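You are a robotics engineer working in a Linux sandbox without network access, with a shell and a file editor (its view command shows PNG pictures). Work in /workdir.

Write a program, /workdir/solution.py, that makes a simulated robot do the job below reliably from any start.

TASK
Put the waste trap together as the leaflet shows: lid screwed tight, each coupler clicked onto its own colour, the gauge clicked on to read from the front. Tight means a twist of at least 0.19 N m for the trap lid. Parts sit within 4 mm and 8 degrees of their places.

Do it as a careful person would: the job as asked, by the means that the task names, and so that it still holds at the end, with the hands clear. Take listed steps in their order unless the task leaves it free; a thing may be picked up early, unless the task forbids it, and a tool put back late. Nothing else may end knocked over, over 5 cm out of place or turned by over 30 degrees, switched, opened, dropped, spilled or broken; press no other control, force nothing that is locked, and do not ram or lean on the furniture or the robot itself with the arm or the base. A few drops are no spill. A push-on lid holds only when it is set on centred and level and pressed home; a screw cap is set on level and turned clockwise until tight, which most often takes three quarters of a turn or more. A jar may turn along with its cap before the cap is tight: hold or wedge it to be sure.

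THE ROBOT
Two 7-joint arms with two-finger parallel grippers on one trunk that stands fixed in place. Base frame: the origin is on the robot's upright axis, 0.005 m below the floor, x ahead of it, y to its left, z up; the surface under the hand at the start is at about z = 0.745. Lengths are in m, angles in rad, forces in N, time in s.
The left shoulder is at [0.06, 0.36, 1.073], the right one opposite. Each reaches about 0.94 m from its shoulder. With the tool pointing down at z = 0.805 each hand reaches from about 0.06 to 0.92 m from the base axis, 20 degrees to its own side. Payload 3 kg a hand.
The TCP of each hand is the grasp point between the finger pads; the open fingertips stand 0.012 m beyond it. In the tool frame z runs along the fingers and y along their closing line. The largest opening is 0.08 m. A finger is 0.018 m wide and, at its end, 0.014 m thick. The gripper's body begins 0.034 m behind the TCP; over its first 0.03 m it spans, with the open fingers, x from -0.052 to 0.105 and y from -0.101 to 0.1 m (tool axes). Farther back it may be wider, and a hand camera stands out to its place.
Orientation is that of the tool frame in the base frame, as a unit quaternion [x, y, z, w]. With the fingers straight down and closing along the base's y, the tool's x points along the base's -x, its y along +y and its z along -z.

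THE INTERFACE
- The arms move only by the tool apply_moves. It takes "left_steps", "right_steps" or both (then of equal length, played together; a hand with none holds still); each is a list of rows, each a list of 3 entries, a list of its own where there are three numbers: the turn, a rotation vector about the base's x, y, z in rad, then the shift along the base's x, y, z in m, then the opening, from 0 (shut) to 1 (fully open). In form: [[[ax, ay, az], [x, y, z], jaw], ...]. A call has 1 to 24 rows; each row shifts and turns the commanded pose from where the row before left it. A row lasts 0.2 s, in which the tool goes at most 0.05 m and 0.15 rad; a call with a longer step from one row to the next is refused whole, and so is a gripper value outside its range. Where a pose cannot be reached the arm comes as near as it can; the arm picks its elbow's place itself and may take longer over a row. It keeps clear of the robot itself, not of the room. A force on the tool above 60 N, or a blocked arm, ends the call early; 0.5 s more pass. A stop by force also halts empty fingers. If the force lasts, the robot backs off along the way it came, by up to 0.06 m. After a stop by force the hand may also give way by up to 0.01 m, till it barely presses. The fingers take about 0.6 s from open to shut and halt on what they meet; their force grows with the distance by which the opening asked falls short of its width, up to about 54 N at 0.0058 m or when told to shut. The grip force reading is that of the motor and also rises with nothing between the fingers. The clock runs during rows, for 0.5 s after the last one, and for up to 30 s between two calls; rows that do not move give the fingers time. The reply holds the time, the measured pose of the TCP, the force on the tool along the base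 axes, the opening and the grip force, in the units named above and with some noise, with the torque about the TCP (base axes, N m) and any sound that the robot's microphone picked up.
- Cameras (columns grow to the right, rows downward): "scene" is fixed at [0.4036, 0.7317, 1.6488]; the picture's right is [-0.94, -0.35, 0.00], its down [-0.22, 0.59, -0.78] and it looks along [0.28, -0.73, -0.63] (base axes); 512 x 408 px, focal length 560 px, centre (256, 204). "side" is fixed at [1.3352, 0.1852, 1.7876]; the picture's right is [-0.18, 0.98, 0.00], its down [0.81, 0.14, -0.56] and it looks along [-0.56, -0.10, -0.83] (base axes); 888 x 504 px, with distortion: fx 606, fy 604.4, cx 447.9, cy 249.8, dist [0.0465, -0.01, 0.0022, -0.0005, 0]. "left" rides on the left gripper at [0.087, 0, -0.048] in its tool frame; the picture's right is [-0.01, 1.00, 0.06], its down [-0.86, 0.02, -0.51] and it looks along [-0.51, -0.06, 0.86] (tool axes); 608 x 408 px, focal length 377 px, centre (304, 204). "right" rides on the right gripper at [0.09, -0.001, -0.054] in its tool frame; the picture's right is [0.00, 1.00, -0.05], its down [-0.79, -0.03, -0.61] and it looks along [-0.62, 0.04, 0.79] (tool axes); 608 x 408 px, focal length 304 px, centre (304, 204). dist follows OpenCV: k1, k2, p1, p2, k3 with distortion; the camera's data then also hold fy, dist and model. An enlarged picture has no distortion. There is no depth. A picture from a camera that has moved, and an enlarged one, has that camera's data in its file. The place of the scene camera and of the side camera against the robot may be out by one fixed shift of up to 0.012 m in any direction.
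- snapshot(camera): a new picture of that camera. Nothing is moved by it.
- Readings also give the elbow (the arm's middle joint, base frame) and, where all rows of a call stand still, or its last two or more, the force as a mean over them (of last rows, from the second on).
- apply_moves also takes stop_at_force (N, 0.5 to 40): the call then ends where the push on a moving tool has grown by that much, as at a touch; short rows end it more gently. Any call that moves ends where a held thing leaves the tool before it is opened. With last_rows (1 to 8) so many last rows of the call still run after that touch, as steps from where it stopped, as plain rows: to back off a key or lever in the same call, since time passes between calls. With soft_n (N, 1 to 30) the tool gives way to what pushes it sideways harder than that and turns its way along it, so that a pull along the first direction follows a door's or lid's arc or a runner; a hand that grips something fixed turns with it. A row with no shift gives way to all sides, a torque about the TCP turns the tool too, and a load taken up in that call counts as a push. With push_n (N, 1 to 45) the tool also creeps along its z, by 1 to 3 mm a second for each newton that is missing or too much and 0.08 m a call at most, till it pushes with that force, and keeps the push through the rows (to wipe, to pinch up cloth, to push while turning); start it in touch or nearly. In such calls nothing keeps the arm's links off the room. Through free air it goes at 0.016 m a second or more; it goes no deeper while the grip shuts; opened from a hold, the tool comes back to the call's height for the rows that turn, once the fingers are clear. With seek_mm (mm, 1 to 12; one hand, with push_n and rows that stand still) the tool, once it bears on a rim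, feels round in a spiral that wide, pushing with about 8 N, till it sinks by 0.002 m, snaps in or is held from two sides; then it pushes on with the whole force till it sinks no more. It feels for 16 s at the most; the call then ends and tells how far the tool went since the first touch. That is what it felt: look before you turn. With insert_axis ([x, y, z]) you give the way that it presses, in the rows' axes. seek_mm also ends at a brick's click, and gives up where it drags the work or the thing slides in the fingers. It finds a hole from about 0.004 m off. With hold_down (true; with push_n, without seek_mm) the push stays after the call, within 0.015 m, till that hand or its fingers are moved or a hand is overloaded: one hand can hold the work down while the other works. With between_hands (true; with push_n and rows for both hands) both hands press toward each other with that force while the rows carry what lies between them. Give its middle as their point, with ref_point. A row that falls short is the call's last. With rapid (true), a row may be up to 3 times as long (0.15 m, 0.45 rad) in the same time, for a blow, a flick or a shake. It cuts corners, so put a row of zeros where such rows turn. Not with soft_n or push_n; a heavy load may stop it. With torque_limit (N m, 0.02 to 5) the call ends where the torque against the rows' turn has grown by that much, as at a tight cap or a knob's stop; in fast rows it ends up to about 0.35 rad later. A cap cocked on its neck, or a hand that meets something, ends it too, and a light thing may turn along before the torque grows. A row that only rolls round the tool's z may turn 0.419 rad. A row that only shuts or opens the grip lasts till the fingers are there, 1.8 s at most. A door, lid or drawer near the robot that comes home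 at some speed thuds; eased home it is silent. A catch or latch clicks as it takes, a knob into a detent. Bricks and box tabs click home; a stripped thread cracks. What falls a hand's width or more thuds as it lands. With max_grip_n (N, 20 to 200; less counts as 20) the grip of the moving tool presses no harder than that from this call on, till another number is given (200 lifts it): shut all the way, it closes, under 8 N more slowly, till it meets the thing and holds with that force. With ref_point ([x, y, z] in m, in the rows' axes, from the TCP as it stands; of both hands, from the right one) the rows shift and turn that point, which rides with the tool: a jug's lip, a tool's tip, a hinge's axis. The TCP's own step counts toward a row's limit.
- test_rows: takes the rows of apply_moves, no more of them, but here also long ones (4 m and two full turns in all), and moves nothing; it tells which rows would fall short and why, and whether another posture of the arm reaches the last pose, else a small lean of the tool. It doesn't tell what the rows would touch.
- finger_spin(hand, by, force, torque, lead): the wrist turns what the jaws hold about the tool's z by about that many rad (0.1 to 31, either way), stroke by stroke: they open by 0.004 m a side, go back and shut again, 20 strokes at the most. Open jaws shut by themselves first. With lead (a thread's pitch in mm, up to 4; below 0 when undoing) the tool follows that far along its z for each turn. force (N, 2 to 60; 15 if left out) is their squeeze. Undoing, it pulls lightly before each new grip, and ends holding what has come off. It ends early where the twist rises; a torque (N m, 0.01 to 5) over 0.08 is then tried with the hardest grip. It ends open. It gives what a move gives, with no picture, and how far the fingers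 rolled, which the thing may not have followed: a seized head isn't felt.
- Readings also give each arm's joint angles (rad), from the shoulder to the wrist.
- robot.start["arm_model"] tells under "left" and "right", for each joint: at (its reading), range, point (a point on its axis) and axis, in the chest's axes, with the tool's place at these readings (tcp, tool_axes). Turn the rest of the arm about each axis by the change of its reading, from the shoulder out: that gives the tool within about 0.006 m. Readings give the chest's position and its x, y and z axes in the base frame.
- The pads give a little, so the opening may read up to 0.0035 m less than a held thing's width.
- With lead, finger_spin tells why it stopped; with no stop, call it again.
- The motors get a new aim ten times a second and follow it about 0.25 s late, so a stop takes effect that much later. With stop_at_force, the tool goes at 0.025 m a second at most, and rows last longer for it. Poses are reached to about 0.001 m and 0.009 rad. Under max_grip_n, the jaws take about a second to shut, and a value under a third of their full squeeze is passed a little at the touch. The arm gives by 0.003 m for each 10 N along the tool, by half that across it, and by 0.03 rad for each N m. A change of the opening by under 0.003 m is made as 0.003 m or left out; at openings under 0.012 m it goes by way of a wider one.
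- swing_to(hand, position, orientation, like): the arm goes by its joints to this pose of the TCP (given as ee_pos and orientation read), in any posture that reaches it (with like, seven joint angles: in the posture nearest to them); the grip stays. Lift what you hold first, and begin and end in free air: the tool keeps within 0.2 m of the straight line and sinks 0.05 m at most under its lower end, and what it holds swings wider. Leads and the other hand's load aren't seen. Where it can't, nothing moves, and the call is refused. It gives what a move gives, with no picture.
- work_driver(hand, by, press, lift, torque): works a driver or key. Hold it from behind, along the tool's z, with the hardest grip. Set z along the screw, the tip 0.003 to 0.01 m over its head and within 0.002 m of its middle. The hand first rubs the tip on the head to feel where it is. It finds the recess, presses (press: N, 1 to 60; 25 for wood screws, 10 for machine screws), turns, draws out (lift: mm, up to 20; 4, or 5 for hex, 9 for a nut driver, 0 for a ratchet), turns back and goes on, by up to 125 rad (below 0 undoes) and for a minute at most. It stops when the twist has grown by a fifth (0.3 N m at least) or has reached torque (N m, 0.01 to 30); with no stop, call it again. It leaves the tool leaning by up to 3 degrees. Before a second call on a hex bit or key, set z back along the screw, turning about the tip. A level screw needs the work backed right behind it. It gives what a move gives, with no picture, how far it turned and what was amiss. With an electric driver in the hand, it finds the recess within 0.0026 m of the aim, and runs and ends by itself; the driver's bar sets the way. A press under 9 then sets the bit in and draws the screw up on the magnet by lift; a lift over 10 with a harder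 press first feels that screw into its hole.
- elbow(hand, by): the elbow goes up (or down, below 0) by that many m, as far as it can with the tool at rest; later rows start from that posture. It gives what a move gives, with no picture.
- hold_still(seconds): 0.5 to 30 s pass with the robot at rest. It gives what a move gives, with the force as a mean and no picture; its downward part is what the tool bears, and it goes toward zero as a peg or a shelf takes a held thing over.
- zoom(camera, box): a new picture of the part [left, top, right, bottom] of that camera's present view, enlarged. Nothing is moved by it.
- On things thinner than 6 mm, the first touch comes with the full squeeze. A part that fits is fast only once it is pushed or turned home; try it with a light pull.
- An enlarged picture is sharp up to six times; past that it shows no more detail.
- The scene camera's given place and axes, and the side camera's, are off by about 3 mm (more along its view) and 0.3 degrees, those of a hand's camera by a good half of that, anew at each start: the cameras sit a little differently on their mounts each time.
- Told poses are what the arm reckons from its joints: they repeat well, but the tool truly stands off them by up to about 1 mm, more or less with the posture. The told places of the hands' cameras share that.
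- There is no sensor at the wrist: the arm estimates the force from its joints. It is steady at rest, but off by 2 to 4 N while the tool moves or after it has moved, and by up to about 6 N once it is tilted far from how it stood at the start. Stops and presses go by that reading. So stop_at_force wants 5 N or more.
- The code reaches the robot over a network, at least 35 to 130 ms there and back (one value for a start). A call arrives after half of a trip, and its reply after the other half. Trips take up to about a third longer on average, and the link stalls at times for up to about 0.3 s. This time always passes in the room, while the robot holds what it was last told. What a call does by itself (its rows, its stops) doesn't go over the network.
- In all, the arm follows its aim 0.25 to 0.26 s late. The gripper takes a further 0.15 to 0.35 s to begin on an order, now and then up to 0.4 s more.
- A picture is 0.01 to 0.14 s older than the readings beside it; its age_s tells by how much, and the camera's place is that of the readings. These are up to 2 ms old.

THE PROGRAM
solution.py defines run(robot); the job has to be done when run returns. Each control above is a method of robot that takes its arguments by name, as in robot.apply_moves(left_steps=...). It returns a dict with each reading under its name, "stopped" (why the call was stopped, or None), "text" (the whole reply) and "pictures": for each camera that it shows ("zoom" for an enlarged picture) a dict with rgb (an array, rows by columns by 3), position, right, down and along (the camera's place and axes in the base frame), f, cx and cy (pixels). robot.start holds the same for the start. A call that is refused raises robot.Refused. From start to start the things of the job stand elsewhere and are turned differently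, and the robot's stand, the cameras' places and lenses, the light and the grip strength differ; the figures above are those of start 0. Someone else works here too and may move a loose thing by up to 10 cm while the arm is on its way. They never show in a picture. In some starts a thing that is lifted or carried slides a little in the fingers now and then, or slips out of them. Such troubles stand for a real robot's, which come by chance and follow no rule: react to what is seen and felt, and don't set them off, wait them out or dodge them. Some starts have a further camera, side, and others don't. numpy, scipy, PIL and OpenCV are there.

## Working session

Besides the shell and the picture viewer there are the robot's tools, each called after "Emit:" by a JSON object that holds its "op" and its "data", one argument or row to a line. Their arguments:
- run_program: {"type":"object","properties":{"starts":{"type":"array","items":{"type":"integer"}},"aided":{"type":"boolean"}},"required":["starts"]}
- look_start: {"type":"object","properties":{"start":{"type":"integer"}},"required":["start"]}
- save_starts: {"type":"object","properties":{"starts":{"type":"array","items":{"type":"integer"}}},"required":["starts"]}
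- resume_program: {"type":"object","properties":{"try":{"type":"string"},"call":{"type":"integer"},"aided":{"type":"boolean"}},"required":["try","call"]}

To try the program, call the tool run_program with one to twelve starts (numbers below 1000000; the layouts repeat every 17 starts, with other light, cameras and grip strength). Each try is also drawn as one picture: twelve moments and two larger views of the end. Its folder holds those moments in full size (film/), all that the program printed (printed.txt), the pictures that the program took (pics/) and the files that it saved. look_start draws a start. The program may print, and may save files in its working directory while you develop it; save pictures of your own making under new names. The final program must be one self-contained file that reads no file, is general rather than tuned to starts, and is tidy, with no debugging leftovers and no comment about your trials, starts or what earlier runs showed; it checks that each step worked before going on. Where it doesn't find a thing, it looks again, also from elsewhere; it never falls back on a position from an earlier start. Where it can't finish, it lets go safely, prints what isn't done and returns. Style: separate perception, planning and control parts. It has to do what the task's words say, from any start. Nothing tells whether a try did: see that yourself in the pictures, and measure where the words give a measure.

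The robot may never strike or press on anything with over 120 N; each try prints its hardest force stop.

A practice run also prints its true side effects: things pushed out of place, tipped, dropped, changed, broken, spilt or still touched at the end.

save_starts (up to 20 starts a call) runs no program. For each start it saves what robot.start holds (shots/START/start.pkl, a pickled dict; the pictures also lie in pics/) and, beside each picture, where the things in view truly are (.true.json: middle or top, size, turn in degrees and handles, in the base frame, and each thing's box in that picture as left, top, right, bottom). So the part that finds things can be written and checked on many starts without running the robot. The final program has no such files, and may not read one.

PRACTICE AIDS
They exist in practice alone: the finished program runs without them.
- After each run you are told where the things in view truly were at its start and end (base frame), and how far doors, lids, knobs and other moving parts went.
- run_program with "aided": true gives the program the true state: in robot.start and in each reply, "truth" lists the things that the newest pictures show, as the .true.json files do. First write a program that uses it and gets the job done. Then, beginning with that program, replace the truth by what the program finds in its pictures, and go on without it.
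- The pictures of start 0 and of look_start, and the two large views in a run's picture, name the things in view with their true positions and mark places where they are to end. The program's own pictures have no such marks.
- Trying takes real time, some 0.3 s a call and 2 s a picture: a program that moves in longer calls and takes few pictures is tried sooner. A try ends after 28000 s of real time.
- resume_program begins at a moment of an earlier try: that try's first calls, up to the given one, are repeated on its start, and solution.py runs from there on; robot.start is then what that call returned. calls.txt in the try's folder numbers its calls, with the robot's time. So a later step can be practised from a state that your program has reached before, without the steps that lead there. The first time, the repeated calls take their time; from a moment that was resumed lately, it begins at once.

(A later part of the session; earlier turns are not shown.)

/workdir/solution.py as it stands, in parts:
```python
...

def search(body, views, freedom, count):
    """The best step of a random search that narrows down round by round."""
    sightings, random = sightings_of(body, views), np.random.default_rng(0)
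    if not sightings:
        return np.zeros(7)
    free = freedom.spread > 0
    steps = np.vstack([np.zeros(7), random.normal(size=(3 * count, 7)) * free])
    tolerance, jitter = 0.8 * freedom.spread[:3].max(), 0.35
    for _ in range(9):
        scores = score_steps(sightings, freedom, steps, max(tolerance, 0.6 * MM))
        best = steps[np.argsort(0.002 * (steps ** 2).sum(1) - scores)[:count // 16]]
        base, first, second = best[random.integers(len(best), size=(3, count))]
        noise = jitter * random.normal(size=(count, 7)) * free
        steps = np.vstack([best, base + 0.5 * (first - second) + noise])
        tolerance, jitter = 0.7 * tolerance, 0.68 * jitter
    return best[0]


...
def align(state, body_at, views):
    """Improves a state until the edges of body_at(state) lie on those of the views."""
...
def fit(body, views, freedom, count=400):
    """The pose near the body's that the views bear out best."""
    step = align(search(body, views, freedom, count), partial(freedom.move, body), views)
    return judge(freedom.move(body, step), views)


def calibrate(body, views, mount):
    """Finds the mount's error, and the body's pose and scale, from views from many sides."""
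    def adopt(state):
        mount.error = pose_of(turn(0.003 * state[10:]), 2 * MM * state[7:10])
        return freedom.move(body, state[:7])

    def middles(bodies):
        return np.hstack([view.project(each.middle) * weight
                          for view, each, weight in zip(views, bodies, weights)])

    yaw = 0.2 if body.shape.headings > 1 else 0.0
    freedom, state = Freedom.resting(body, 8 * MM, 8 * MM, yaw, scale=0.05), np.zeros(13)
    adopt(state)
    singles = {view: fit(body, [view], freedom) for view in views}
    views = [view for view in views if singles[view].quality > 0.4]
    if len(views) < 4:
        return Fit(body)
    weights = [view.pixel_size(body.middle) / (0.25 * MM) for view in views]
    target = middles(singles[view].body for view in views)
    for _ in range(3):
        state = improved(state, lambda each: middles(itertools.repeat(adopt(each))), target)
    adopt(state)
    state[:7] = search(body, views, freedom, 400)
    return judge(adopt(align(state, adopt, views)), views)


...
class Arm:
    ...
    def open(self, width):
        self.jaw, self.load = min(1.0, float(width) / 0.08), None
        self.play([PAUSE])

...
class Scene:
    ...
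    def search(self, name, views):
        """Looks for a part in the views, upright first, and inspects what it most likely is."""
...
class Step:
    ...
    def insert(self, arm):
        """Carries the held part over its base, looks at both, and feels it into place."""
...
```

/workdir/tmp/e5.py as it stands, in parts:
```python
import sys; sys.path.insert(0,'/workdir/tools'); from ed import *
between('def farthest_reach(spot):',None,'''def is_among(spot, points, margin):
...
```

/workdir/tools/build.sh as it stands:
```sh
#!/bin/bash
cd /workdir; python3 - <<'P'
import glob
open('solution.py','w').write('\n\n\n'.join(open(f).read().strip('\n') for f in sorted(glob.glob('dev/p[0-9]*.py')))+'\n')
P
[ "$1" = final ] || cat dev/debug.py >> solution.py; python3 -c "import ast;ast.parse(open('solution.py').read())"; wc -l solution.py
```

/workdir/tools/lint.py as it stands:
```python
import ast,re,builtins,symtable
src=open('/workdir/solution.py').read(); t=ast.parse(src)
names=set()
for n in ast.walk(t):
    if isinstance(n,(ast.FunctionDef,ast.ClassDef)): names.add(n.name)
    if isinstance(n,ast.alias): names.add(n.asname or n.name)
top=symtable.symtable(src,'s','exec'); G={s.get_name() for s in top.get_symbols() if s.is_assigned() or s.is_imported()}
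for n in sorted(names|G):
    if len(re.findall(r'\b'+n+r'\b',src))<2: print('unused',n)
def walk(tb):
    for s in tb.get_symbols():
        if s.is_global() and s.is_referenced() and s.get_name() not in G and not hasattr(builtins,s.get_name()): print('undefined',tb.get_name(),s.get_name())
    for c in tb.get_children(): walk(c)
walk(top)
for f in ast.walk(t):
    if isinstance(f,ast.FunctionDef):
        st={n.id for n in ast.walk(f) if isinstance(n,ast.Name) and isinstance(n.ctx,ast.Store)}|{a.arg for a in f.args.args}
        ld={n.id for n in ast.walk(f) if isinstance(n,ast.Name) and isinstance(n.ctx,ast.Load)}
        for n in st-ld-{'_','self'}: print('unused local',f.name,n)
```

Emit:
{"op": "run_program", "data": {
  "starts": [324,325,326,327,328,329,330,331,332,333,334,335]
}}

```text
start 324: the program ran to its end; ended at 632 s after 372 calls; force stops 0; side effects: none; picture: runs/047_start324/film.png
truly, at the start (base frame, m): waste trap holder middle [0.816, -0.241, 0.765], turned -106.0 degrees; waste jar middle [0.9, 0.086, 0.784], turned -101.0 degrees; float ball middle [0.756, 0.009, 0.755], turned -104.0 degrees; strainer basket middle [0.873, -0.02, 0.76], turned -104.0 degrees; pleated filter middle [0.782, 0.116, 0.757], turned -104.0 degrees; trap lid middle [0.773, -0.417, 0.753], turned -104.0 degrees; hose coupler middle [0.662, -0.38, 0.751], turned -104.0 degrees; hose coupler middle [0.648, -0.438, 0.751], turned -104.0 degrees; vacuum gauge middle [0.735, -0.515, 0.751], turned -104.0 degrees; fittings tray middle [0.707, -0.452, 0.737], turned -104.0 degrees
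truly, at the end (base frame, m): waste trap holder middle [0.815, -0.241, 0.765], turned -107.0 degrees; waste jar middle [0.823, -0.213, 0.792], turned -108.0 degrees; float ball middle [0.818, -0.214, 0.772], turned -117.0 degrees; strainer basket middle [0.823, -0.214, 0.826], turned -130.0 degrees; pleated filter middle [0.823, -0.213, 0.828], turned -121.0 degrees; trap lid middle [0.823, -0.213, 0.847], turned 51.0 degrees; hose coupler middle [0.814, -0.226, 0.871], turned -23.0 degrees; hose coupler middle [0.833, -0.201, 0.871], turned 151.0 degrees; vacuum gauge middle [0.801, -0.29, 0.805], turned -107.0 degrees; fittings tray middle [0.707, -0.452, 0.737], turned -104.0 degrees
The lid is tight with 0.74 N m.
The waste trap is together.

start 325: the program ran to its end; ended at 826 s after 465 calls; force stops 0; side effects: none; picture: runs/047_start325/film.png
truly, at the start (base frame, m): waste trap holder middle [0.777, 0.228, 0.768], turned -87.0 degrees; waste jar middle [0.768, 0.51, 0.787], turned -79.0 degrees; float ball middle [0.655, 0.388, 0.758], turned -82.0 degrees; strainer basket middle [0.783, 0.406, 0.763], turned -82.0 degrees; pleated filter middle [0.64, 0.492, 0.76], turned -82.0 degrees; trap lid middle [0.84, -0.018, 0.756], turned -82.0 degrees; hose coupler middle [0.716, -0.025, 0.754], turned -82.0 degrees; hose coupler middle [0.723, -0.081, 0.754], turned -82.0 degrees; vacuum gauge middle [0.839, -0.119, 0.754], turned -82.0 degrees; jar tray middle [0.712, 0.449, 0.741], turned -82.0 degrees; fittings tray middle [0.787, -0.073, 0.741], turned -82.0 degrees
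truly, at the end (base frame, m): waste trap holder middle [0.775, 0.228, 0.768], turned -88.0 degrees; waste jar middle [0.775, 0.257, 0.794], turned -88.0 degrees; float ball middle [0.771, 0.258, 0.774], turned -93.0 degrees; strainer basket middle [0.776, 0.258, 0.828], turned -3.0 degrees; pleated filter middle [0.777, 0.259, 0.829], turned -96.0 degrees; trap lid middle [0.775, 0.257, 0.848], turned 0.0 degrees; hose coupler middle [0.76, 0.257, 0.872], turned -30.0 degrees; hose coupler middle [0.791, 0.258, 0.872], turned -76.0 degrees; vacuum gauge middle [0.777, 0.179, 0.807], turned -88.0 degrees; jar tray middle [0.712, 0.449, 0.741], turned -82.0 degrees
basket: it slipped out of the fingers
The lid is tight with 0.78 N m.
The waste trap is together.

start 326: the program ran to its end; ended at 563 s after 331 calls; force stops 0; side effects: none; picture: runs/047_start326/film.png
truly, at the start (base frame, m): waste trap holder middle [0.789, -0.141, 0.767], turned -96.0 degrees; waste jar middle [0.863, 0.126, 0.785], turned -100.0 degrees; float ball middle [0.718, 0.05, 0.756], turned -103.0 degrees; strainer basket middle [0.84, 0.022, 0.761], turned -103.0 degrees; pleated filter middle [0.741, 0.153, 0.759], turned -103.0 degrees; trap lid middle [0.742, -0.399, 0.755], turned -115.0 degrees; hose coupler middle [0.637, -0.339, 0.752], turned -115.0 degrees; hose coupler middle [0.612, -0.391, 0.752], turned -115.0 degrees; vacuum gauge middle [0.685, -0.485, 0.752], turned -115.0 degrees; fittings tray middle [0.669, -0.418, 0.74], turned -115.0 degrees
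truly, at the end (base frame, m): waste trap holder middle [0.788, -0.141, 0.767], turned -98.0 degrees; waste jar middle [0.792, -0.113, 0.792], turned -100.0 degrees; float ball middle [0.793, -0.112, 0.773], turned -113.0 degrees; strainer basket middle [0.792, -0.113, 0.825], turned -122.0 degrees; pleated filter middle [0.793, -0.113, 0.827], turned -125.0 degrees; trap lid middle [0.792, -0.113, 0.845], turned -68.0 degrees; hose coupler middle [0.786, -0.099, 0.868], turned -174.0 degrees; hose coupler middle [0.798, -0.127, 0.868], turned -173.0 degrees; vacuum gauge middle [0.782, -0.189, 0.805], turned -97.0 degrees; fittings tray middle [0.669, -0.418, 0.74], turned -115.0 degrees; blue plug middle [0.703, -0.672, 0.741], turned 74.0 degrees
The lid is tight with 0.71 N m.
The waste trap is together.

start 327: the program ran to its end; ended at 652 s after 361 calls; force stops 0; side effects: none; picture: runs/047_start327/film.png
truly, at the start (base frame, m): waste trap holder middle [0.784, 0.148, 0.77], turned -46.0 degrees; waste jar middle [0.744, 0.45, 0.789], turned -78.0 degrees; float ball middle [0.634, 0.328, 0.759], turned -81.0 degrees; strainer basket middle [0.76, 0.347, 0.764], turned -81.0 degrees; pleated filter middle [0.618, 0.431, 0.761], turned -81.0 degrees; trap lid middle [0.817, -0.091, 0.757], turned -81.0 degrees; hose coupler middle [0.695, -0.101, 0.754], turned -81.0 degrees; hose coupler middle [0.704, -0.157, 0.754], turned -81.0 degrees; vacuum gauge middle [0.819, -0.192, 0.754], turned -81.0 degrees; jar tray middle [0.689, 0.389, 0.741], turned -81.0 degrees; fittings tray middle [0.767, -0.147, 0.741], turned -81.0 degrees
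truly, at the end (base frame, m): waste trap holder middle [0.784, 0.148, 0.77], turned -46.0 degrees; waste jar middle [0.763, 0.17, 0.797], turned -48.0 degrees; float ball middle [0.763, 0.168, 0.777], turned -80.0 degrees; strainer basket middle [0.762, 0.169, 0.833], turned -99.0 degrees; pleated filter middle [0.762, 0.169, 0.834], turned -104.0 degrees; trap lid middle [0.763, 0.17, 0.854], turned -62.0 degrees; hose coupler middle [0.756, 0.184, 0.879], turned -82.0 degrees; hose coupler middle [0.771, 0.156, 0.879], turned -73.0 degrees; vacuum gauge middle [0.82, 0.11, 0.811], turned -46.0 degrees; jar tray middle [0.689, 0.389, 0.741], turned -81.0 degrees
The lid is tight with 1.00 N m.
The waste trap is together.

start 328: the program ran to its end; ended at 817 s after 455 calls; force stops 0; side effects: none; picture: runs/047_start328/film.png
truly, at the start (base frame, m): waste trap holder middle [0.804, 0.064, 0.768], turned -90.0 degrees; waste jar middle [0.793, 0.35, 0.788], turned -85.0 degrees; float ball middle [0.673, 0.239, 0.755], turned -88.0 degrees; strainer basket middle [0.796, 0.243, 0.761], turned -88.0 degrees; pleated filter middle [0.669, 0.346, 0.758], turned -88.0 degrees; trap lid middle [0.8, -0.199, 0.754], turned -90.0 degrees; hose coupler middle [0.681, -0.19, 0.751], turned -90.0 degrees; hose coupler middle [0.681, -0.248, 0.751], turned -90.0 degrees; vacuum gauge middle [0.786, -0.301, 0.751], turned -90.0 degrees; fittings tray middle [0.743, -0.248, 0.736], turned -90.0 degrees; jar tray middle [0.733, 0.294, 0.736], turned -88.0 degrees; blue plug middle [0.84, -0.462, 0.737], turned 86.0 degrees; yellow plug middle [0.865, -0.446, 0.737], turned 87.0 degrees; blue plug middle [0.841, -0.488, 0.737], turned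 85.0 degrees; red plug middle [0.889, -0.429, 0.737], turned -75.0 degrees; green plug middle [0.914, -0.412, 0.737], turned -85.0 degrees
truly, at the end (base frame, m): waste trap holder middle [0.804, 0.064, 0.768], turned -90.0 degrees; waste jar middle [0.803, 0.096, 0.797], turned -92.0 degrees; float ball middle [0.81, 0.093, 0.775], turned -173.0 degrees; strainer basket middle [0.804, 0.097, 0.835], turned -40.0 degrees; pleated filter middle [0.804, 0.097, 0.836], turned -7.0 degrees; trap lid middle [0.803, 0.096, 0.857], turned 23.0 degrees; hose coupler middle [0.788, 0.09, 0.884], turned -77.0 degrees; hose coupler middle [0.819, 0.103, 0.884], turned -49.0 degrees; vacuum gauge middle [0.804, 0.008, 0.812], turned -90.0 degrees
lid: it does not go in
The lid is tight with 0.60 N m.
The waste trap is together.

start 329: the program ran to its end; ended at 566 s after 322 calls; force stops 0; side effects: none; picture: runs/047_start329/film.png
truly, at the start (base frame, m): waste trap holder middle [0.763, 0.157, 0.777], turned -86.0 degrees; waste jar middle [0.73, 0.476, 0.797], turned -76.0 degrees; float ball middle [0.623, 0.35, 0.764], turned -79.0 degrees; strainer basket middle [0.749, 0.374, 0.77], turned -79.0 degrees; pleated filter middle [0.604, 0.453, 0.768], turned -79.0 degrees; trap lid middle [0.814, -0.043, 0.763], turned -79.0 degrees; hose coupler middle [0.691, -0.056, 0.76], turned -79.0 degrees; hose coupler middle [0.701, -0.112, 0.76], turned -79.0 degrees; vacuum gauge middle [0.817, -0.143, 0.76], turned -79.0 degrees; jar tray middle [0.676, 0.413, 0.746], turned -79.0 degrees
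truly, at the end (base frame, m): waste trap holder middle [0.763, 0.157, 0.777], turned -86.0 degrees; waste jar middle [0.762, 0.189, 0.806], turned -87.0 degrees; float ball middle [0.759, 0.181, 0.784], turned -78.0 degrees; strainer basket middle [0.761, 0.188, 0.843], turned -88.0 degrees; pleated filter middle [0.762, 0.19, 0.845], turned -97.0 degrees; trap lid middle [0.762, 0.189, 0.866], turned 167.0 degrees; hose coupler middle [0.778, 0.185, 0.892], turned -53.0 degrees; hose coupler middle [0.745, 0.192, 0.892], turned -72.0 degrees; vacuum gauge middle [0.767, 0.102, 0.82], turned -86.0 degrees; jar tray middle [0.676, 0.413, 0.746], turned -79.0 degrees
The lid is tight with 0.80 N m.
The waste trap is together.

start 330: the program ran to its end; ended at 722 s after 396 calls; force stops 0; side effects: none; picture: runs/047_start330/film.png
truly, at the start (base frame, m): waste trap holder middle [0.812, 0.143, 0.772], turned -86.0 degrees; waste jar middle [0.809, 0.484, 0.793], turned -84.0 degrees; float ball middle [0.695, 0.373, 0.76], turned -87.0 degrees; strainer basket middle [0.815, 0.38, 0.766], turned -87.0 degrees; pleated filter middle [0.689, 0.478, 0.763], turned -87.0 degrees; trap lid middle [0.836, -0.06, 0.758], turned -87.0 degrees; hose coupler middle [0.719, -0.057, 0.756], turned -87.0 degrees; hose coupler middle [0.722, -0.114, 0.756], turned -87.0 degrees; vacuum gauge middle [0.827, -0.16, 0.756], turned -87.0 degrees; fittings tray middle [0.782, -0.11, 0.741], turned -87.0 degrees; jar tray middle [0.752, 0.429, 0.741], turned -87.0 degrees
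truly, at the end (base frame, m): waste trap holder middle [0.812, 0.143, 0.772], turned -86.0 degrees; waste jar middle [0.809, 0.175, 0.802], turned -88.0 degrees; float ball middle [0.802, 0.174, 0.779], turned -48.0 degrees; strainer basket middle [0.808, 0.174, 0.839], turned -139.0 degrees; pleated filter middle [0.81, 0.174, 0.841], turned -38.0 degrees; trap lid middle [0.809, 0.175, 0.862], turned 58.0 degrees; hose coupler middle [0.8, 0.16, 0.888], turned -99.0 degrees; hose coupler middle [0.818, 0.189, 0.888], turned -63.0 degrees; vacuum gauge middle [0.815, 0.087, 0.816], turned -86.0 degrees; jar tray middle [0.752, 0.429, 0.741], turned -87.0 degrees
The lid is tight with 0.92 N m.
The waste trap is together.

start 331: the program ran to its end; ended at 643 s after 375 calls; force stops 0; side effects: none; picture: runs/047_start331/film.png
truly, at the start (base frame, m): waste trap holder middle [0.8, 0.153, 0.777], turned -82.0 degrees; waste jar middle [0.743, 0.481, 0.796], turned -77.0 degrees; float ball middle [0.637, 0.358, 0.768], turned -80.0 degrees; strainer basket middle [0.761, 0.38, 0.772], turned -80.0 degrees; pleated filter middle [0.62, 0.459, 0.77], turned -80.0 degrees; trap lid middle [0.823, -0.059, 0.766], turned -79.0 degrees; hose coupler middle [0.703, -0.074, 0.763], turned -79.0 degrees; hose coupler middle [0.713, -0.128, 0.763], turned -79.0 degrees; vacuum gauge middle [0.827, -0.158, 0.763], turned -79.0 degrees
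truly, at the end (base frame, m): waste trap holder middle [0.8, 0.153, 0.777], turned -83.0 degrees; waste jar middle [0.797, 0.182, 0.803], turned -84.0 degrees; float ball middle [0.801, 0.185, 0.783], turned -74.0 degrees; strainer basket middle [0.797, 0.182, 0.836], turned -45.0 degrees; pleated filter middle [0.798, 0.182, 0.838], turned -55.0 degrees; trap lid middle [0.797, 0.182, 0.856], turned 62.0 degrees; hose coupler middle [0.79, 0.168, 0.879], turned -87.0 degrees; hose coupler middle [0.804, 0.195, 0.879], turned -56.0 degrees; vacuum gauge middle [0.807, 0.105, 0.816], turned -83.0 degrees; jar tray middle [0.69, 0.419, 0.75], turned -80.0 degrees
lid: the lid is not where it was expected
The lid is tight with 0.47 N m.
The waste trap is together.

start 332: the program ran to its end; ended at 624 s after 370 calls; force stops 0; side effects: none; picture: runs/047_start332/film.png
truly, at the start (base frame, m): waste trap holder middle [0.731, 0.3, 0.767], turned -71.0 degrees; waste jar middle [0.69, 0.579, 0.785], turned -73.0 degrees; float ball middle [0.597, 0.442, 0.757], turned -76.0 degrees; strainer basket middle [0.717, 0.473, 0.762], turned -76.0 degrees; pleated filter middle [0.57, 0.549, 0.76], turned -76.0 degrees; trap lid middle [0.813, 0.038, 0.755], turned -77.0 degrees; hose coupler middle [0.694, 0.021, 0.753], turned -77.0 degrees; hose coupler middle [0.708, -0.037, 0.753], turned -77.0 degrees; vacuum gauge middle [0.823, -0.067, 0.753], turned -77.0 degrees; fittings tray middle [0.768, -0.023, 0.741], turned -77.0 degrees
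truly, at the end (base frame, m): waste trap holder middle [0.731, 0.299, 0.767], turned -72.0 degrees; waste jar middle [0.722, 0.326, 0.792], turned -73.0 degrees; float ball middle [0.725, 0.33, 0.773], turned -80.0 degrees; strainer basket middle [0.722, 0.325, 0.825], turned -89.0 degrees; pleated filter middle [0.722, 0.325, 0.826], turned -91.0 degrees; trap lid middle [0.722, 0.326, 0.845], turned -180.0 degrees; hose coupler middle [0.737, 0.326, 0.868], turned -67.0 degrees; hose coupler middle [0.707, 0.326, 0.868], turned -17.0 degrees; vacuum gauge middle [0.746, 0.254, 0.805], turned -72.0 degrees; jar tray middle [0.643, 0.511, 0.741], turned -76.0 degrees
The lid is tight with 0.48 N m.
The waste trap is together.

start 333: the program ran to its end; ended at 864 s after 460 calls; force stops 0; side effects: none; picture: runs/047_start333/film.png
truly, at the start (base frame, m): waste trap holder middle [0.741, 0.271, 0.782], turned -41.0 degrees; waste jar middle [0.686, 0.614, 0.803], turned -73.0 degrees; float ball middle [0.593, 0.482, 0.771], turned -76.0 degrees; strainer basket middle [0.711, 0.511, 0.776], turned -76.0 degrees; pleated filter middle [0.568, 0.585, 0.774], turned -76.0 degrees; trap lid middle [0.811, 0.083, 0.769], turned -76.0 degrees; hose coupler middle [0.695, 0.065, 0.766], turned -76.0 degrees; hose coupler middle [0.708, 0.009, 0.766], turned -76.0 degrees; vacuum gauge middle [0.821, -0.018, 0.766], turned -76.0 degrees; fittings tray middle [0.768, 0.023, 0.752], turned -76.0 degrees; jar tray middle [0.639, 0.548, 0.752], turned -76.0 degrees; blue plug middle [0.899, -0.171, 0.753], turned 98.0 degrees; yellow plug middle [0.92, -0.149, 0.753], turned 100.0 degrees; red plug middle [0.94, -0.128, 0.753], turned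 -64.0 degrees; blue plug middle [0.905, -0.196, 0.753], turned 97.0 degrees; green plug middle [0.961, -0.107, 0.753], turned -74.0 degrees
truly, at the end (base frame, m): waste trap holder middle [0.741, 0.271, 0.782], turned -41.0 degrees; waste jar middle [0.717, 0.292, 0.811], turned -43.0 degrees; float ball middle [0.718, 0.3, 0.789], turned -63.0 degrees; strainer basket middle [0.716, 0.292, 0.848], turned -87.0 degrees; pleated filter middle [0.716, 0.292, 0.85], turned -92.0 degrees; trap lid middle [0.717, 0.292, 0.87], turned 153.0 degrees; hose coupler middle [0.732, 0.284, 0.896], turned -63.0 degrees; hose coupler middle [0.702, 0.299, 0.896], turned -63.0 degrees; vacuum gauge middle [0.782, 0.235, 0.826], turned -41.0 degrees; jar tray middle [0.639, 0.548, 0.752], turned -76.0 degrees
lid: it slipped out of the fingers
The lid is tight with 1.11 N m.
gauge: it slipped out of the fingers
The waste trap is together.

start 334: the program ran to its end; ended at 639 s after 375 calls; force stops 0; side effects: none; picture: runs/047_start334/film.png
truly, at the start (base frame, m): waste trap holder middle [0.805, -0.005, 0.776], turned -111.0 degrees; waste jar middle [0.817, 0.28, 0.796], turned -84.0 degrees; float ball middle [0.699, 0.173, 0.765], turned -87.0 degrees; strainer basket middle [0.822, 0.179, 0.77], turned -87.0 degrees; pleated filter middle [0.694, 0.275, 0.768], turned -87.0 degrees; trap lid middle [0.839, -0.264, 0.763], turned -87.0 degrees; hose coupler middle [0.72, -0.26, 0.761], turned -87.0 degrees; hose coupler middle [0.723, -0.316, 0.761], turned -87.0 degrees; vacuum gauge middle [0.829, -0.361, 0.761], turned -87.0 degrees; jar tray middle [0.758, 0.227, 0.747], turned -87.0 degrees; fittings tray middle [0.784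, -0.313, 0.747], turned -87.0 degrees
truly, at the end (base frame, m): waste trap holder middle [0.802, -0.003, 0.776], turned -116.0 degrees; waste jar middle [0.815, 0.024, 0.804], turned -117.0 degrees; float ball middle [0.809, 0.027, 0.783], turned 102.0 degrees; strainer basket middle [0.816, 0.024, 0.84], turned -142.0 degrees; pleated filter middle [0.816, 0.025, 0.841], turned 113.0 degrees; trap lid middle [0.815, 0.024, 0.861], turned -174.0 degrees; hose coupler middle [0.831, 0.026, 0.886], turned 98.0 degrees; hose coupler middle [0.799, 0.022, 0.886], turned 89.0 degrees; vacuum gauge middle [0.779, -0.05, 0.818], turned -117.0 degrees
The lid is tight with 0.70 N m.
The waste trap is together.

start 335: the program ran to its end; ended at 688 s after 391 calls; force stops 0; side effects: none; picture: runs/047_start335/film.png
truly, at the start (base frame, m): waste trap holder middle [0.831, -0.145, 0.779], turned -76.0 degrees; waste jar middle [0.912, 0.148, 0.798], turned -99.0 degrees; float ball middle [0.769, 0.074, 0.768], turned -102.0 degrees; strainer basket middle [0.89, 0.048, 0.773], turned -102.0 degrees; pleated filter middle [0.791, 0.174, 0.771], turned -102.0 degrees; trap lid middle [0.797, -0.364, 0.766], turned -103.0 degrees; hose coupler middle [0.684, -0.328, 0.764], turned -103.0 degrees; hose coupler middle [0.671, -0.382, 0.764], turned -103.0 degrees; vacuum gauge middle [0.761, -0.456, 0.764], turned -103.0 degrees
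truly, at the end (base frame, m): waste trap holder middle [0.829, -0.145, 0.779], turned -75.0 degrees; waste jar middle [0.821, -0.117, 0.806], turned -76.0 degrees; float ball middle [0.827, -0.113, 0.785], turned -120.0 degrees; strainer basket middle [0.821, -0.117, 0.84], turned -118.0 degrees; pleated filter middle [0.821, -0.116, 0.842], turned 153.0 degrees; trap lid middle [0.821, -0.117, 0.861], turned 135.0 degrees; hose coupler middle [0.832, -0.128, 0.885], turned 40.0 degrees; hose coupler middle [0.81, -0.105, 0.885], turned 171.0 degrees; vacuum gauge middle [0.842, -0.195, 0.819], turned -76.0 degrees; fittings tray middle [0.731, -0.396, 0.751], turned -103.0 degrees
The lid is tight with 0.48 N m.
The waste trap is together.
```

```bash
cd /workdir; sed -n '/CHECK basket/,/CHECK lid/p' runs/047_start328/log.txt | grep -v "twist\|press" | cut -c1-170 | head -70
```

```text
108 191s CHECK basket [0.2 0.9 0. ] yaw -0.0
108 191s PLAN filter left tilt -0.2 cost 0.2 
111 197s   look filter 1 e0.93 c1.00 last0.93 sh1.00 at [669.8 345.5 759.1] y-90
113 199s   look filter 2 e0.94 c1.00 last0.96 sh1.00 at [669.8 345.5 759.2] y-90
114 202s    lower [-0.9 -0.1  0.5] F[-0.7  1.7  2.1] tw0.12 w56.2 z782.4 strain[-0.9 -0.1  0.5] q1 -0.3
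115 202s   look filter 3 e0.95 c1.00 last0.94 sh1.00 at [670.  345.3 758.9] y-90
116 205s    close  F[-0.6  1.8  2. ] tw0.12 w35.2 z782.5 strain[-0.9 -0.1  0.6] q1 -0.3
119 209s   look basket 1 e0.87 c1.00 last0.87 sh1.00 at [805.6  95.7 836.4] y-90
121 211s   look basket 2 e0.84 c0.96 last0.84 sh0.84 at [805.6  95.7 836.5] y-90
123 213s   look basket 3 e0.86 c0.96 last0.89 sh0.76 at [805.6  95.7 836.5] y-90
124 213s   load q0.69/0.86 filter 121 moved [-0.  -0.8  0.2] at [805.4  94.7 902.5] y-10
126 218s    lower [-0.8  0.4  0.3] F[-0.1 -1.2  1.9] tw-0.01 w35.2 z877.4 strain[-0.8  0.4  0.3] q1 -0.1
129 221s   look filter 1 e1.00 c1.00 last1.00 sh1.00 at [805.3  98.2 837.7] y-90
131 222s   look filter 2 e1.00 c1.00 last1.00 sh1.00 at [805.3  98.  837.9] y-90
131 222s CHECK filter [-1.5  0.9  0. ] yaw -0.0
131 222s PLAN lid right tilt -0.5 cost 0.6 
137 232s   look lid 1 e0.94 c1.00 last0.94 sh1.00 at [ 799.6 -200.   753.3] y-90
139 235s   look lid 2 e0.87 c1.00 last0.87 sh1.00 at [ 799.9 -200.   752.1] y-90
140 240s    lower [-0.2 -0.8  0.4] F[-0.6 -1.6  0.7] tw0.15 w80.0 z753.4 strain[-0.2 -0.8  0.4] q1 0.1
141 240s   look lid 3 e0.89 c1.00 last0.90 sh0.62 at [ 799.9 -199.9  752.1] y-90
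142 243s    close  F[-0.6 -1.5  0.6] tw0.15 w64.5 z753.4 strain[-0.2 -0.8  0.4] q1 0.1
145 248s   look holder 1 e0.93 c1.00 last0.93 sh0.47 at [805.4  63.2 766.9] y-90
147 250s   look holder 2 e0.92 c1.00 last0.92 sh0.63 at [804.8  63.3 765.5] y-90
149 252s   look holder 3 e0.91 c0.99 last0.91 sh0.47 at [804.8  63.4 765.4] y-90
150 252s   load q0.91/0.92 lid 133 moved [ 0. -0.  0.] at [805.   94.8 896.4] y10
152 256s    lower [ 0.3  0.4 20.5] F[-0.2  0.5  0.9] tw-0.03 w64.5 z880.4 strain[0. 0. 0.] q1 -0.2
153 266s    ! ['the right tool went since the first touch: [0.0009, 0.0021, -0.0108]', 'stopped in row 2 (right hand): it sank and bears again, or is held from two sides;
153 266s    seek  F[ 0.6 -1.1 -0.1] tw0.04 w64.5 z869.5 strain[0. 0. 0.] q1 -0.2
154 267s    lower [ 0.1 -0.3  9.6] F[ 0.3 -1.4  0.2] tw0.02 w64.4 z869.5 strain[0. 0. 0.] q1 -0.2
155 284s    ! ['the right tool went since the first touch: [0.0004, 0.0005, -0.0007]']
155 284s    seek  F[-1.1 -0.5  7.5] tw0.05 w64.4 z869.2 strain[0.  0.  4.2] q1 -0.2
157 287s    lower [-0.1  0.   8.9] F[-0.3 -1.4  2.3] tw0.10 w64.4 z868.8 strain[0. 0. 0.] q1 -0.2
159 288s   look holder 4 e0.91 c0.99 last0.92 sh0.46 at [804.8  63.4 765.4] y-90
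160 288s   load q0.85/0.89 lid 133 moved [0. 0. 0.] at [805.5  94.9 895.8] y10
162 292s    lower [ 0.5  0.2 21.2] F[ 0.1 -0.3  0.9] tw0.05 w64.4 z881.1 strain[0. 0. 0.] q1 -0.2
163 299s    ! ['the right tool went since the first touch: [0.0021, -0.0024, -0.0114]', 'stopped in row 2 (right hand): it sank and bears again, or is held from two sides
163 299s    seek  F[-1.  -0.4  3.1] tw-0.04 w64.4 z869.4 strain[0.  0.  1.4] q1 -0.2
164 300s    lower [0.  0.1 9.5] F[-1.  -0.8  2.4] tw-0.05 w64.4 z869.4 strain[0. 0. 0.] q1 -0.2
165 318s    ! ['the right tool went since the first touch: [-0.0005, -0.001, -0.0002]']
165 318s    seek  F[-1.3  1.7  7.6] tw-0.10 w64.2 z869.4 strain[0.  0.  2.5] q1 -0.2
167 320s    lower [ 0.1 -0.3  9.4] F[0.4 1.4 0.1] tw-0.15 w64.2 z869.3 strain[0. 0. 0.] q1 -0.2
167 320s TROUBLE it does not go in
169 324s   load q0.85/0.94 lid 133 moved [0. 0. 0.] at [ 800.1 -201.2  867.5] y-90
172 335s    lower [-0.   0.8 10.5] F[-0.3 -1.   0.6] tw0.22 w64.1 z753.5 strain[0. 0. 0.] q1 0.1
174 336s   peel q0.93 gap 6.9 lean 0.49
189 361s   INSPECT holder True 0.71 at [804.2  63.3 768. ] y-90
203 384s   INSPECT lid True 0.84 at [ 800.3 -198.8  753.4] y-89
203 384s PLAN lid right tilt -0.5 cost 0.6 
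206 391s   look lid 1 e0.94 c0.99 last0.94 sh1.00 at [ 800.1 -198.9  753.3] y-89
208 394s   look lid 2 e0.90 c0.99 last0.88 sh1.00 at [ 800.2 -198.8  752.8] y-89
209 398s    lower [-0.  -0.3 -0.2] F[ 0.1 -0.8 -0.7] tw-0.06 w78.1 z753.6 strain[-0.  -0.3 -0.2] q1 -0.1
210 398s   look lid 3 e0.91 c1.00 last0.93 sh0.61 at [ 800.2 -198.9  752.8] y-89
211 401s    close  F[ 0.1 -0.7 -0.7] tw-0.06 w64.4 z753.5 strain[-0.  -0.4 -0.3] q1 -0.1
214 406s   look holder 1 e0.92 c0.96 last0.92 sh0.47 at [805.4  63.3 766.7] y-90
216 408s   look holder 2 e0.84 c0.99 last0.87 sh0.61 at [804.4  63.2 765. ] y-90
218 410s   look holder 3 e0.87 c0.98 last0.92 sh0.46 at [804.4  63.2 765. ] y-90
219 410s   load q0.80/0.91 lid 132 moved [0.4 0.3 0.3] at [804.8  95.  896.4] y11
221 415s    lower [0.3 0.8 4.4] F[-0.2 -0.2  3. ] tw0.05 w64.4 z863.8 strain[0. 0. 0.] q1 -0.3
223 416s   peel q0.88 gap 7.4 lean 0.50
230 430s   look lid 1 e0.96 c0.93 last0.96 sh1.00 at [804.7  94.9 864.6] y10
232 432s   look lid 2 e0.96 c0.94 last0.96 sh1.00 at [804.7  94.9 864.6] y11
233 437s    lower [-0.4 -0.1  0.9] F[-0.1  1.6  2.9] tw0.04 w80.0 z865.7 strain[-0.4 -0.1  0.9] q1 0.1
234 439s    close  F[0.1 1.9 3. ] tw0.04 w64.0 z865.8 strain[-0.7  0.3  1. ] q1 0.1
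243 461s   peel q0.93 gap 6.9 lean 0.30
248 471s   look lid 1 e0.94 c0.89 last0.94 sh1.00 at [803.8  96.4 863.2] y-170
250 474s   look lid 2 e0.93 c0.94 last0.94 sh1.00 at [803.7  96.5 863.3] y-170
251 478s    lower [-0.2 -0.6 -0.4] F[1.2 1.5 3.6] tw-0.03 w77.9 z863.2 strain[-0.2 -0.6 -0.4] q1 0.0
252 480s    close  F[1.1 1.6 3.5] tw-0.01 w64.0 z863.4 strain[-0.2 -0.6 -0.2] q1 0.0
256 495s    ! ['stopped in row 16 (left hand): the torque grew by the amount asked; the commanded pose is now the measured one']
268 510s   peel q0.94 gap 7.3 lean 0.31
```

```bash
cd /workdir; cp -r dev tmp/dev_047; tools/build.sh final; python3 tools/lint.py; grep -n "#" solution.py | grep -v "=====" ; grep -n -i "print(\|open(\|trial\|start [0-9]\|debug\|truth\|pickle" solution.py; sed -n '/^@dataclass$/,$p' solution.py | sed -n '/^class Part/,/^class Body/p'
```

```text
2150 solution.py
unused run
unused local outline eye
unused local fasten_as_held arm
unused local clear_fingers arm
21:# Geometry: poses are 4 x 4 matrices, lengths are in m
105:# Part models: nominal sizes in mm, z up from the foot; the kit's scale is measured
353:    base: str               # what it goes onto
354:    seat: tuple             # x and z of its foot there
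355:    entry: float            # how far it slides in or on
356:    girth: float            # its width where it is gripped
357:    tips: float             # how far above its foot the fingertips end
358:    squeeze: float = 200.0  # the grip's limit, in N
359:    short: float = 0.0      # the last stretch to its seat, where it falls, is screwed or clicks
360:    play: float = 5.5       # how far beside its seat it may seem to stand
361:    over: str = ""          # a part beside its base that it has to pass over
362:    keyed: bool = False     # whether it has to face as its base does
363:    fastening: str = ""     # "screw" or "click"
364:    catches: float = 0.3    # how readily pads that stand square to its wall catch on it
365:    rolls: float = 0.8      # how readily it rolls away where no tray holds it
366:    crown: tuple = ()       # girth and tips for pressing on it from above
367:    looks: str = ""         # the shape that it shows when in place, if not its own
440:# Perception: fitting part models to the edges and colours in hand camera pictures
740:# Perception: finding the parts, reading what is printed on them, watching them in the grip
743:SURE = 0.45  # the quality from which on a fit is believed
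746:PRINT_PIXELS = 2.5  # per mm
981:# Planning: which arm takes a part, how the hand stands, and by which way it goes
997:TOPPLED = 0.11  # the lean from which on a part has to be stood up first
1320:# Control: moves, grips and pictures of one arm
1323:COMPLIANCE = 0.55 * MM  # how far the aim has to sink for each N
1563:# The job: keeping track of the parts
1799:# The job: handling and fastening one part
2121:# The job: all steps in the leaflet's order
277:class Imprint(Shape):
944:    return Imprint(body.shape, body.local(points[clear]), seen.tangents[clear])
1513:    def open(self, width):
1521:            self.open(self.width + 0.014)
1853:            arm.open(opening_for(part, body.scale))
1992:                print(f"{self.name}: {trouble}")
2097:        arm.open(0.08)
2117:        print(f"The lid is tight with {self.twist:.2f} N m.")
2136:    print(f"Not done: {undone}." if undone else "The waste trap is together.")
2148:        print(f"Stopped: {trouble}")
class Part:
    """One step of the leaflet. Lengths are nominal, in mm."""
    name: str
    base: str               # what it goes onto
    seat: tuple             # x and z of its foot there
    entry: float            # how far it slides in or on
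    girth: float            # its width where it is gripped
    tips: float             # how far above its foot the fingertips end
    squeeze: float = 200.0  # the grip's limit, in N
    short: float = 0.0      # the last stretch to its seat, where it falls, is screwed or clicks
    play: float = 5.5       # how far beside its seat it may seem to stand
    over: str = ""          # a part beside its base that it has to pass over
    keyed: bool = False     # whether it has to face as its base does
    fastening: str = ""     # "screw" or "click"
    catches: float = 0.3    # how readily pads that stand square to its wall catch on it
    rolls: float = 0.8      # how readily it rolls away where no tray holds it
    crown: tuple = ()       # girth and tips for pressing on it from above
    looks: str = ""         # the shape that it shows when in place, if not its own


LEAFLET = [
    Part("jar", "holder", (POCKET_X, POCKET_FLOOR), entry=14.2, girth=55, tips=70, keyed=True,
         rolls=0.1, looks="jar in pocket"),
    Part("ball", "jar", (0, 14.0), entry=86, girth=31.6, tips=6.5, squeeze=25, short=84, play=13,
         catches=0, looks="ball behind glass"),
    Part("basket", "jar", (0, 60.0), entry=40, girth=50, tips=37.5, squeeze=35, short=8),
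    Part("filter", "basket", (0, 4.0), entry=46, girth=33.3, tips=32, squeeze=25, short=18.5,
         looks="filter top"),
    Part("lid", "jar", (0, 88.2), entry=21.8, girth=58.8, tips=6, short=5.4, catches=3,
         over="basket", fastening="screw"),
    Part("red coupler", "lid", (-PORT_X, LID_TOP), entry=9, girth=16, tips=4.5, short=1,
         fastening="click", crown=(7, 20)),
    Part("white coupler", "lid", (PORT_X, LID_TOP), entry=9, girth=16, tips=4.5, short=1,
         fastening="click", crown=(7, 20)),
    Part("gauge", "holder", (POST_X, POST_TOP), entry=9, girth=43, tips=15, short=1, keyed=True,
         fastening="click", crown=(0, 33)),
]
RESTING_LEANS = np.radians([0, 20, 54, 72, 88, 106, 163, 180])


def finger_blocks(width):
    """The two fingers in the tool frame, at this opening."""
    half = width / MM / 2
    return [block for side in (-1, 1) for block in (
        Block(9.5, 7.5, -10.0, 11.0, y=side * (half + 7.5)),
        Block(11.0, 10.0, -36.0, -10.0, y=side * (half + 17.0)))]


@dataclass
class Body:
```

```bash
cd /workdir; grep -l crack runs/*/log.txt | wc -l; cat > tmp/e7.py <<'E'
import sys; sys.path.insert(0,'/workdir/tools'); from ed import *
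rep("    def open(self, width):","    def spread(self, width):")
rep("self.open(self.width","self.spread(self.width")
rep("arm.open(","arm.spread(",2)
rep("def search(body, views, freedom, count):","def best_step(body, views, freedom, count):")
rep("align(search(body,","align(best_step(body,")
rep("state[:7] = search(body,","state[:7] = best_step(body,")
E
python3 tmp/e7.py; tools/build.sh final; python3 tools/lint.py; awk 'length>100' solution.py; cp solution.py tmp/final_048.py
```

```text
0
2150 solution.py
unused run
unused local outline eye
unused local fasten_as_held arm
unused local clear_fingers arm
```

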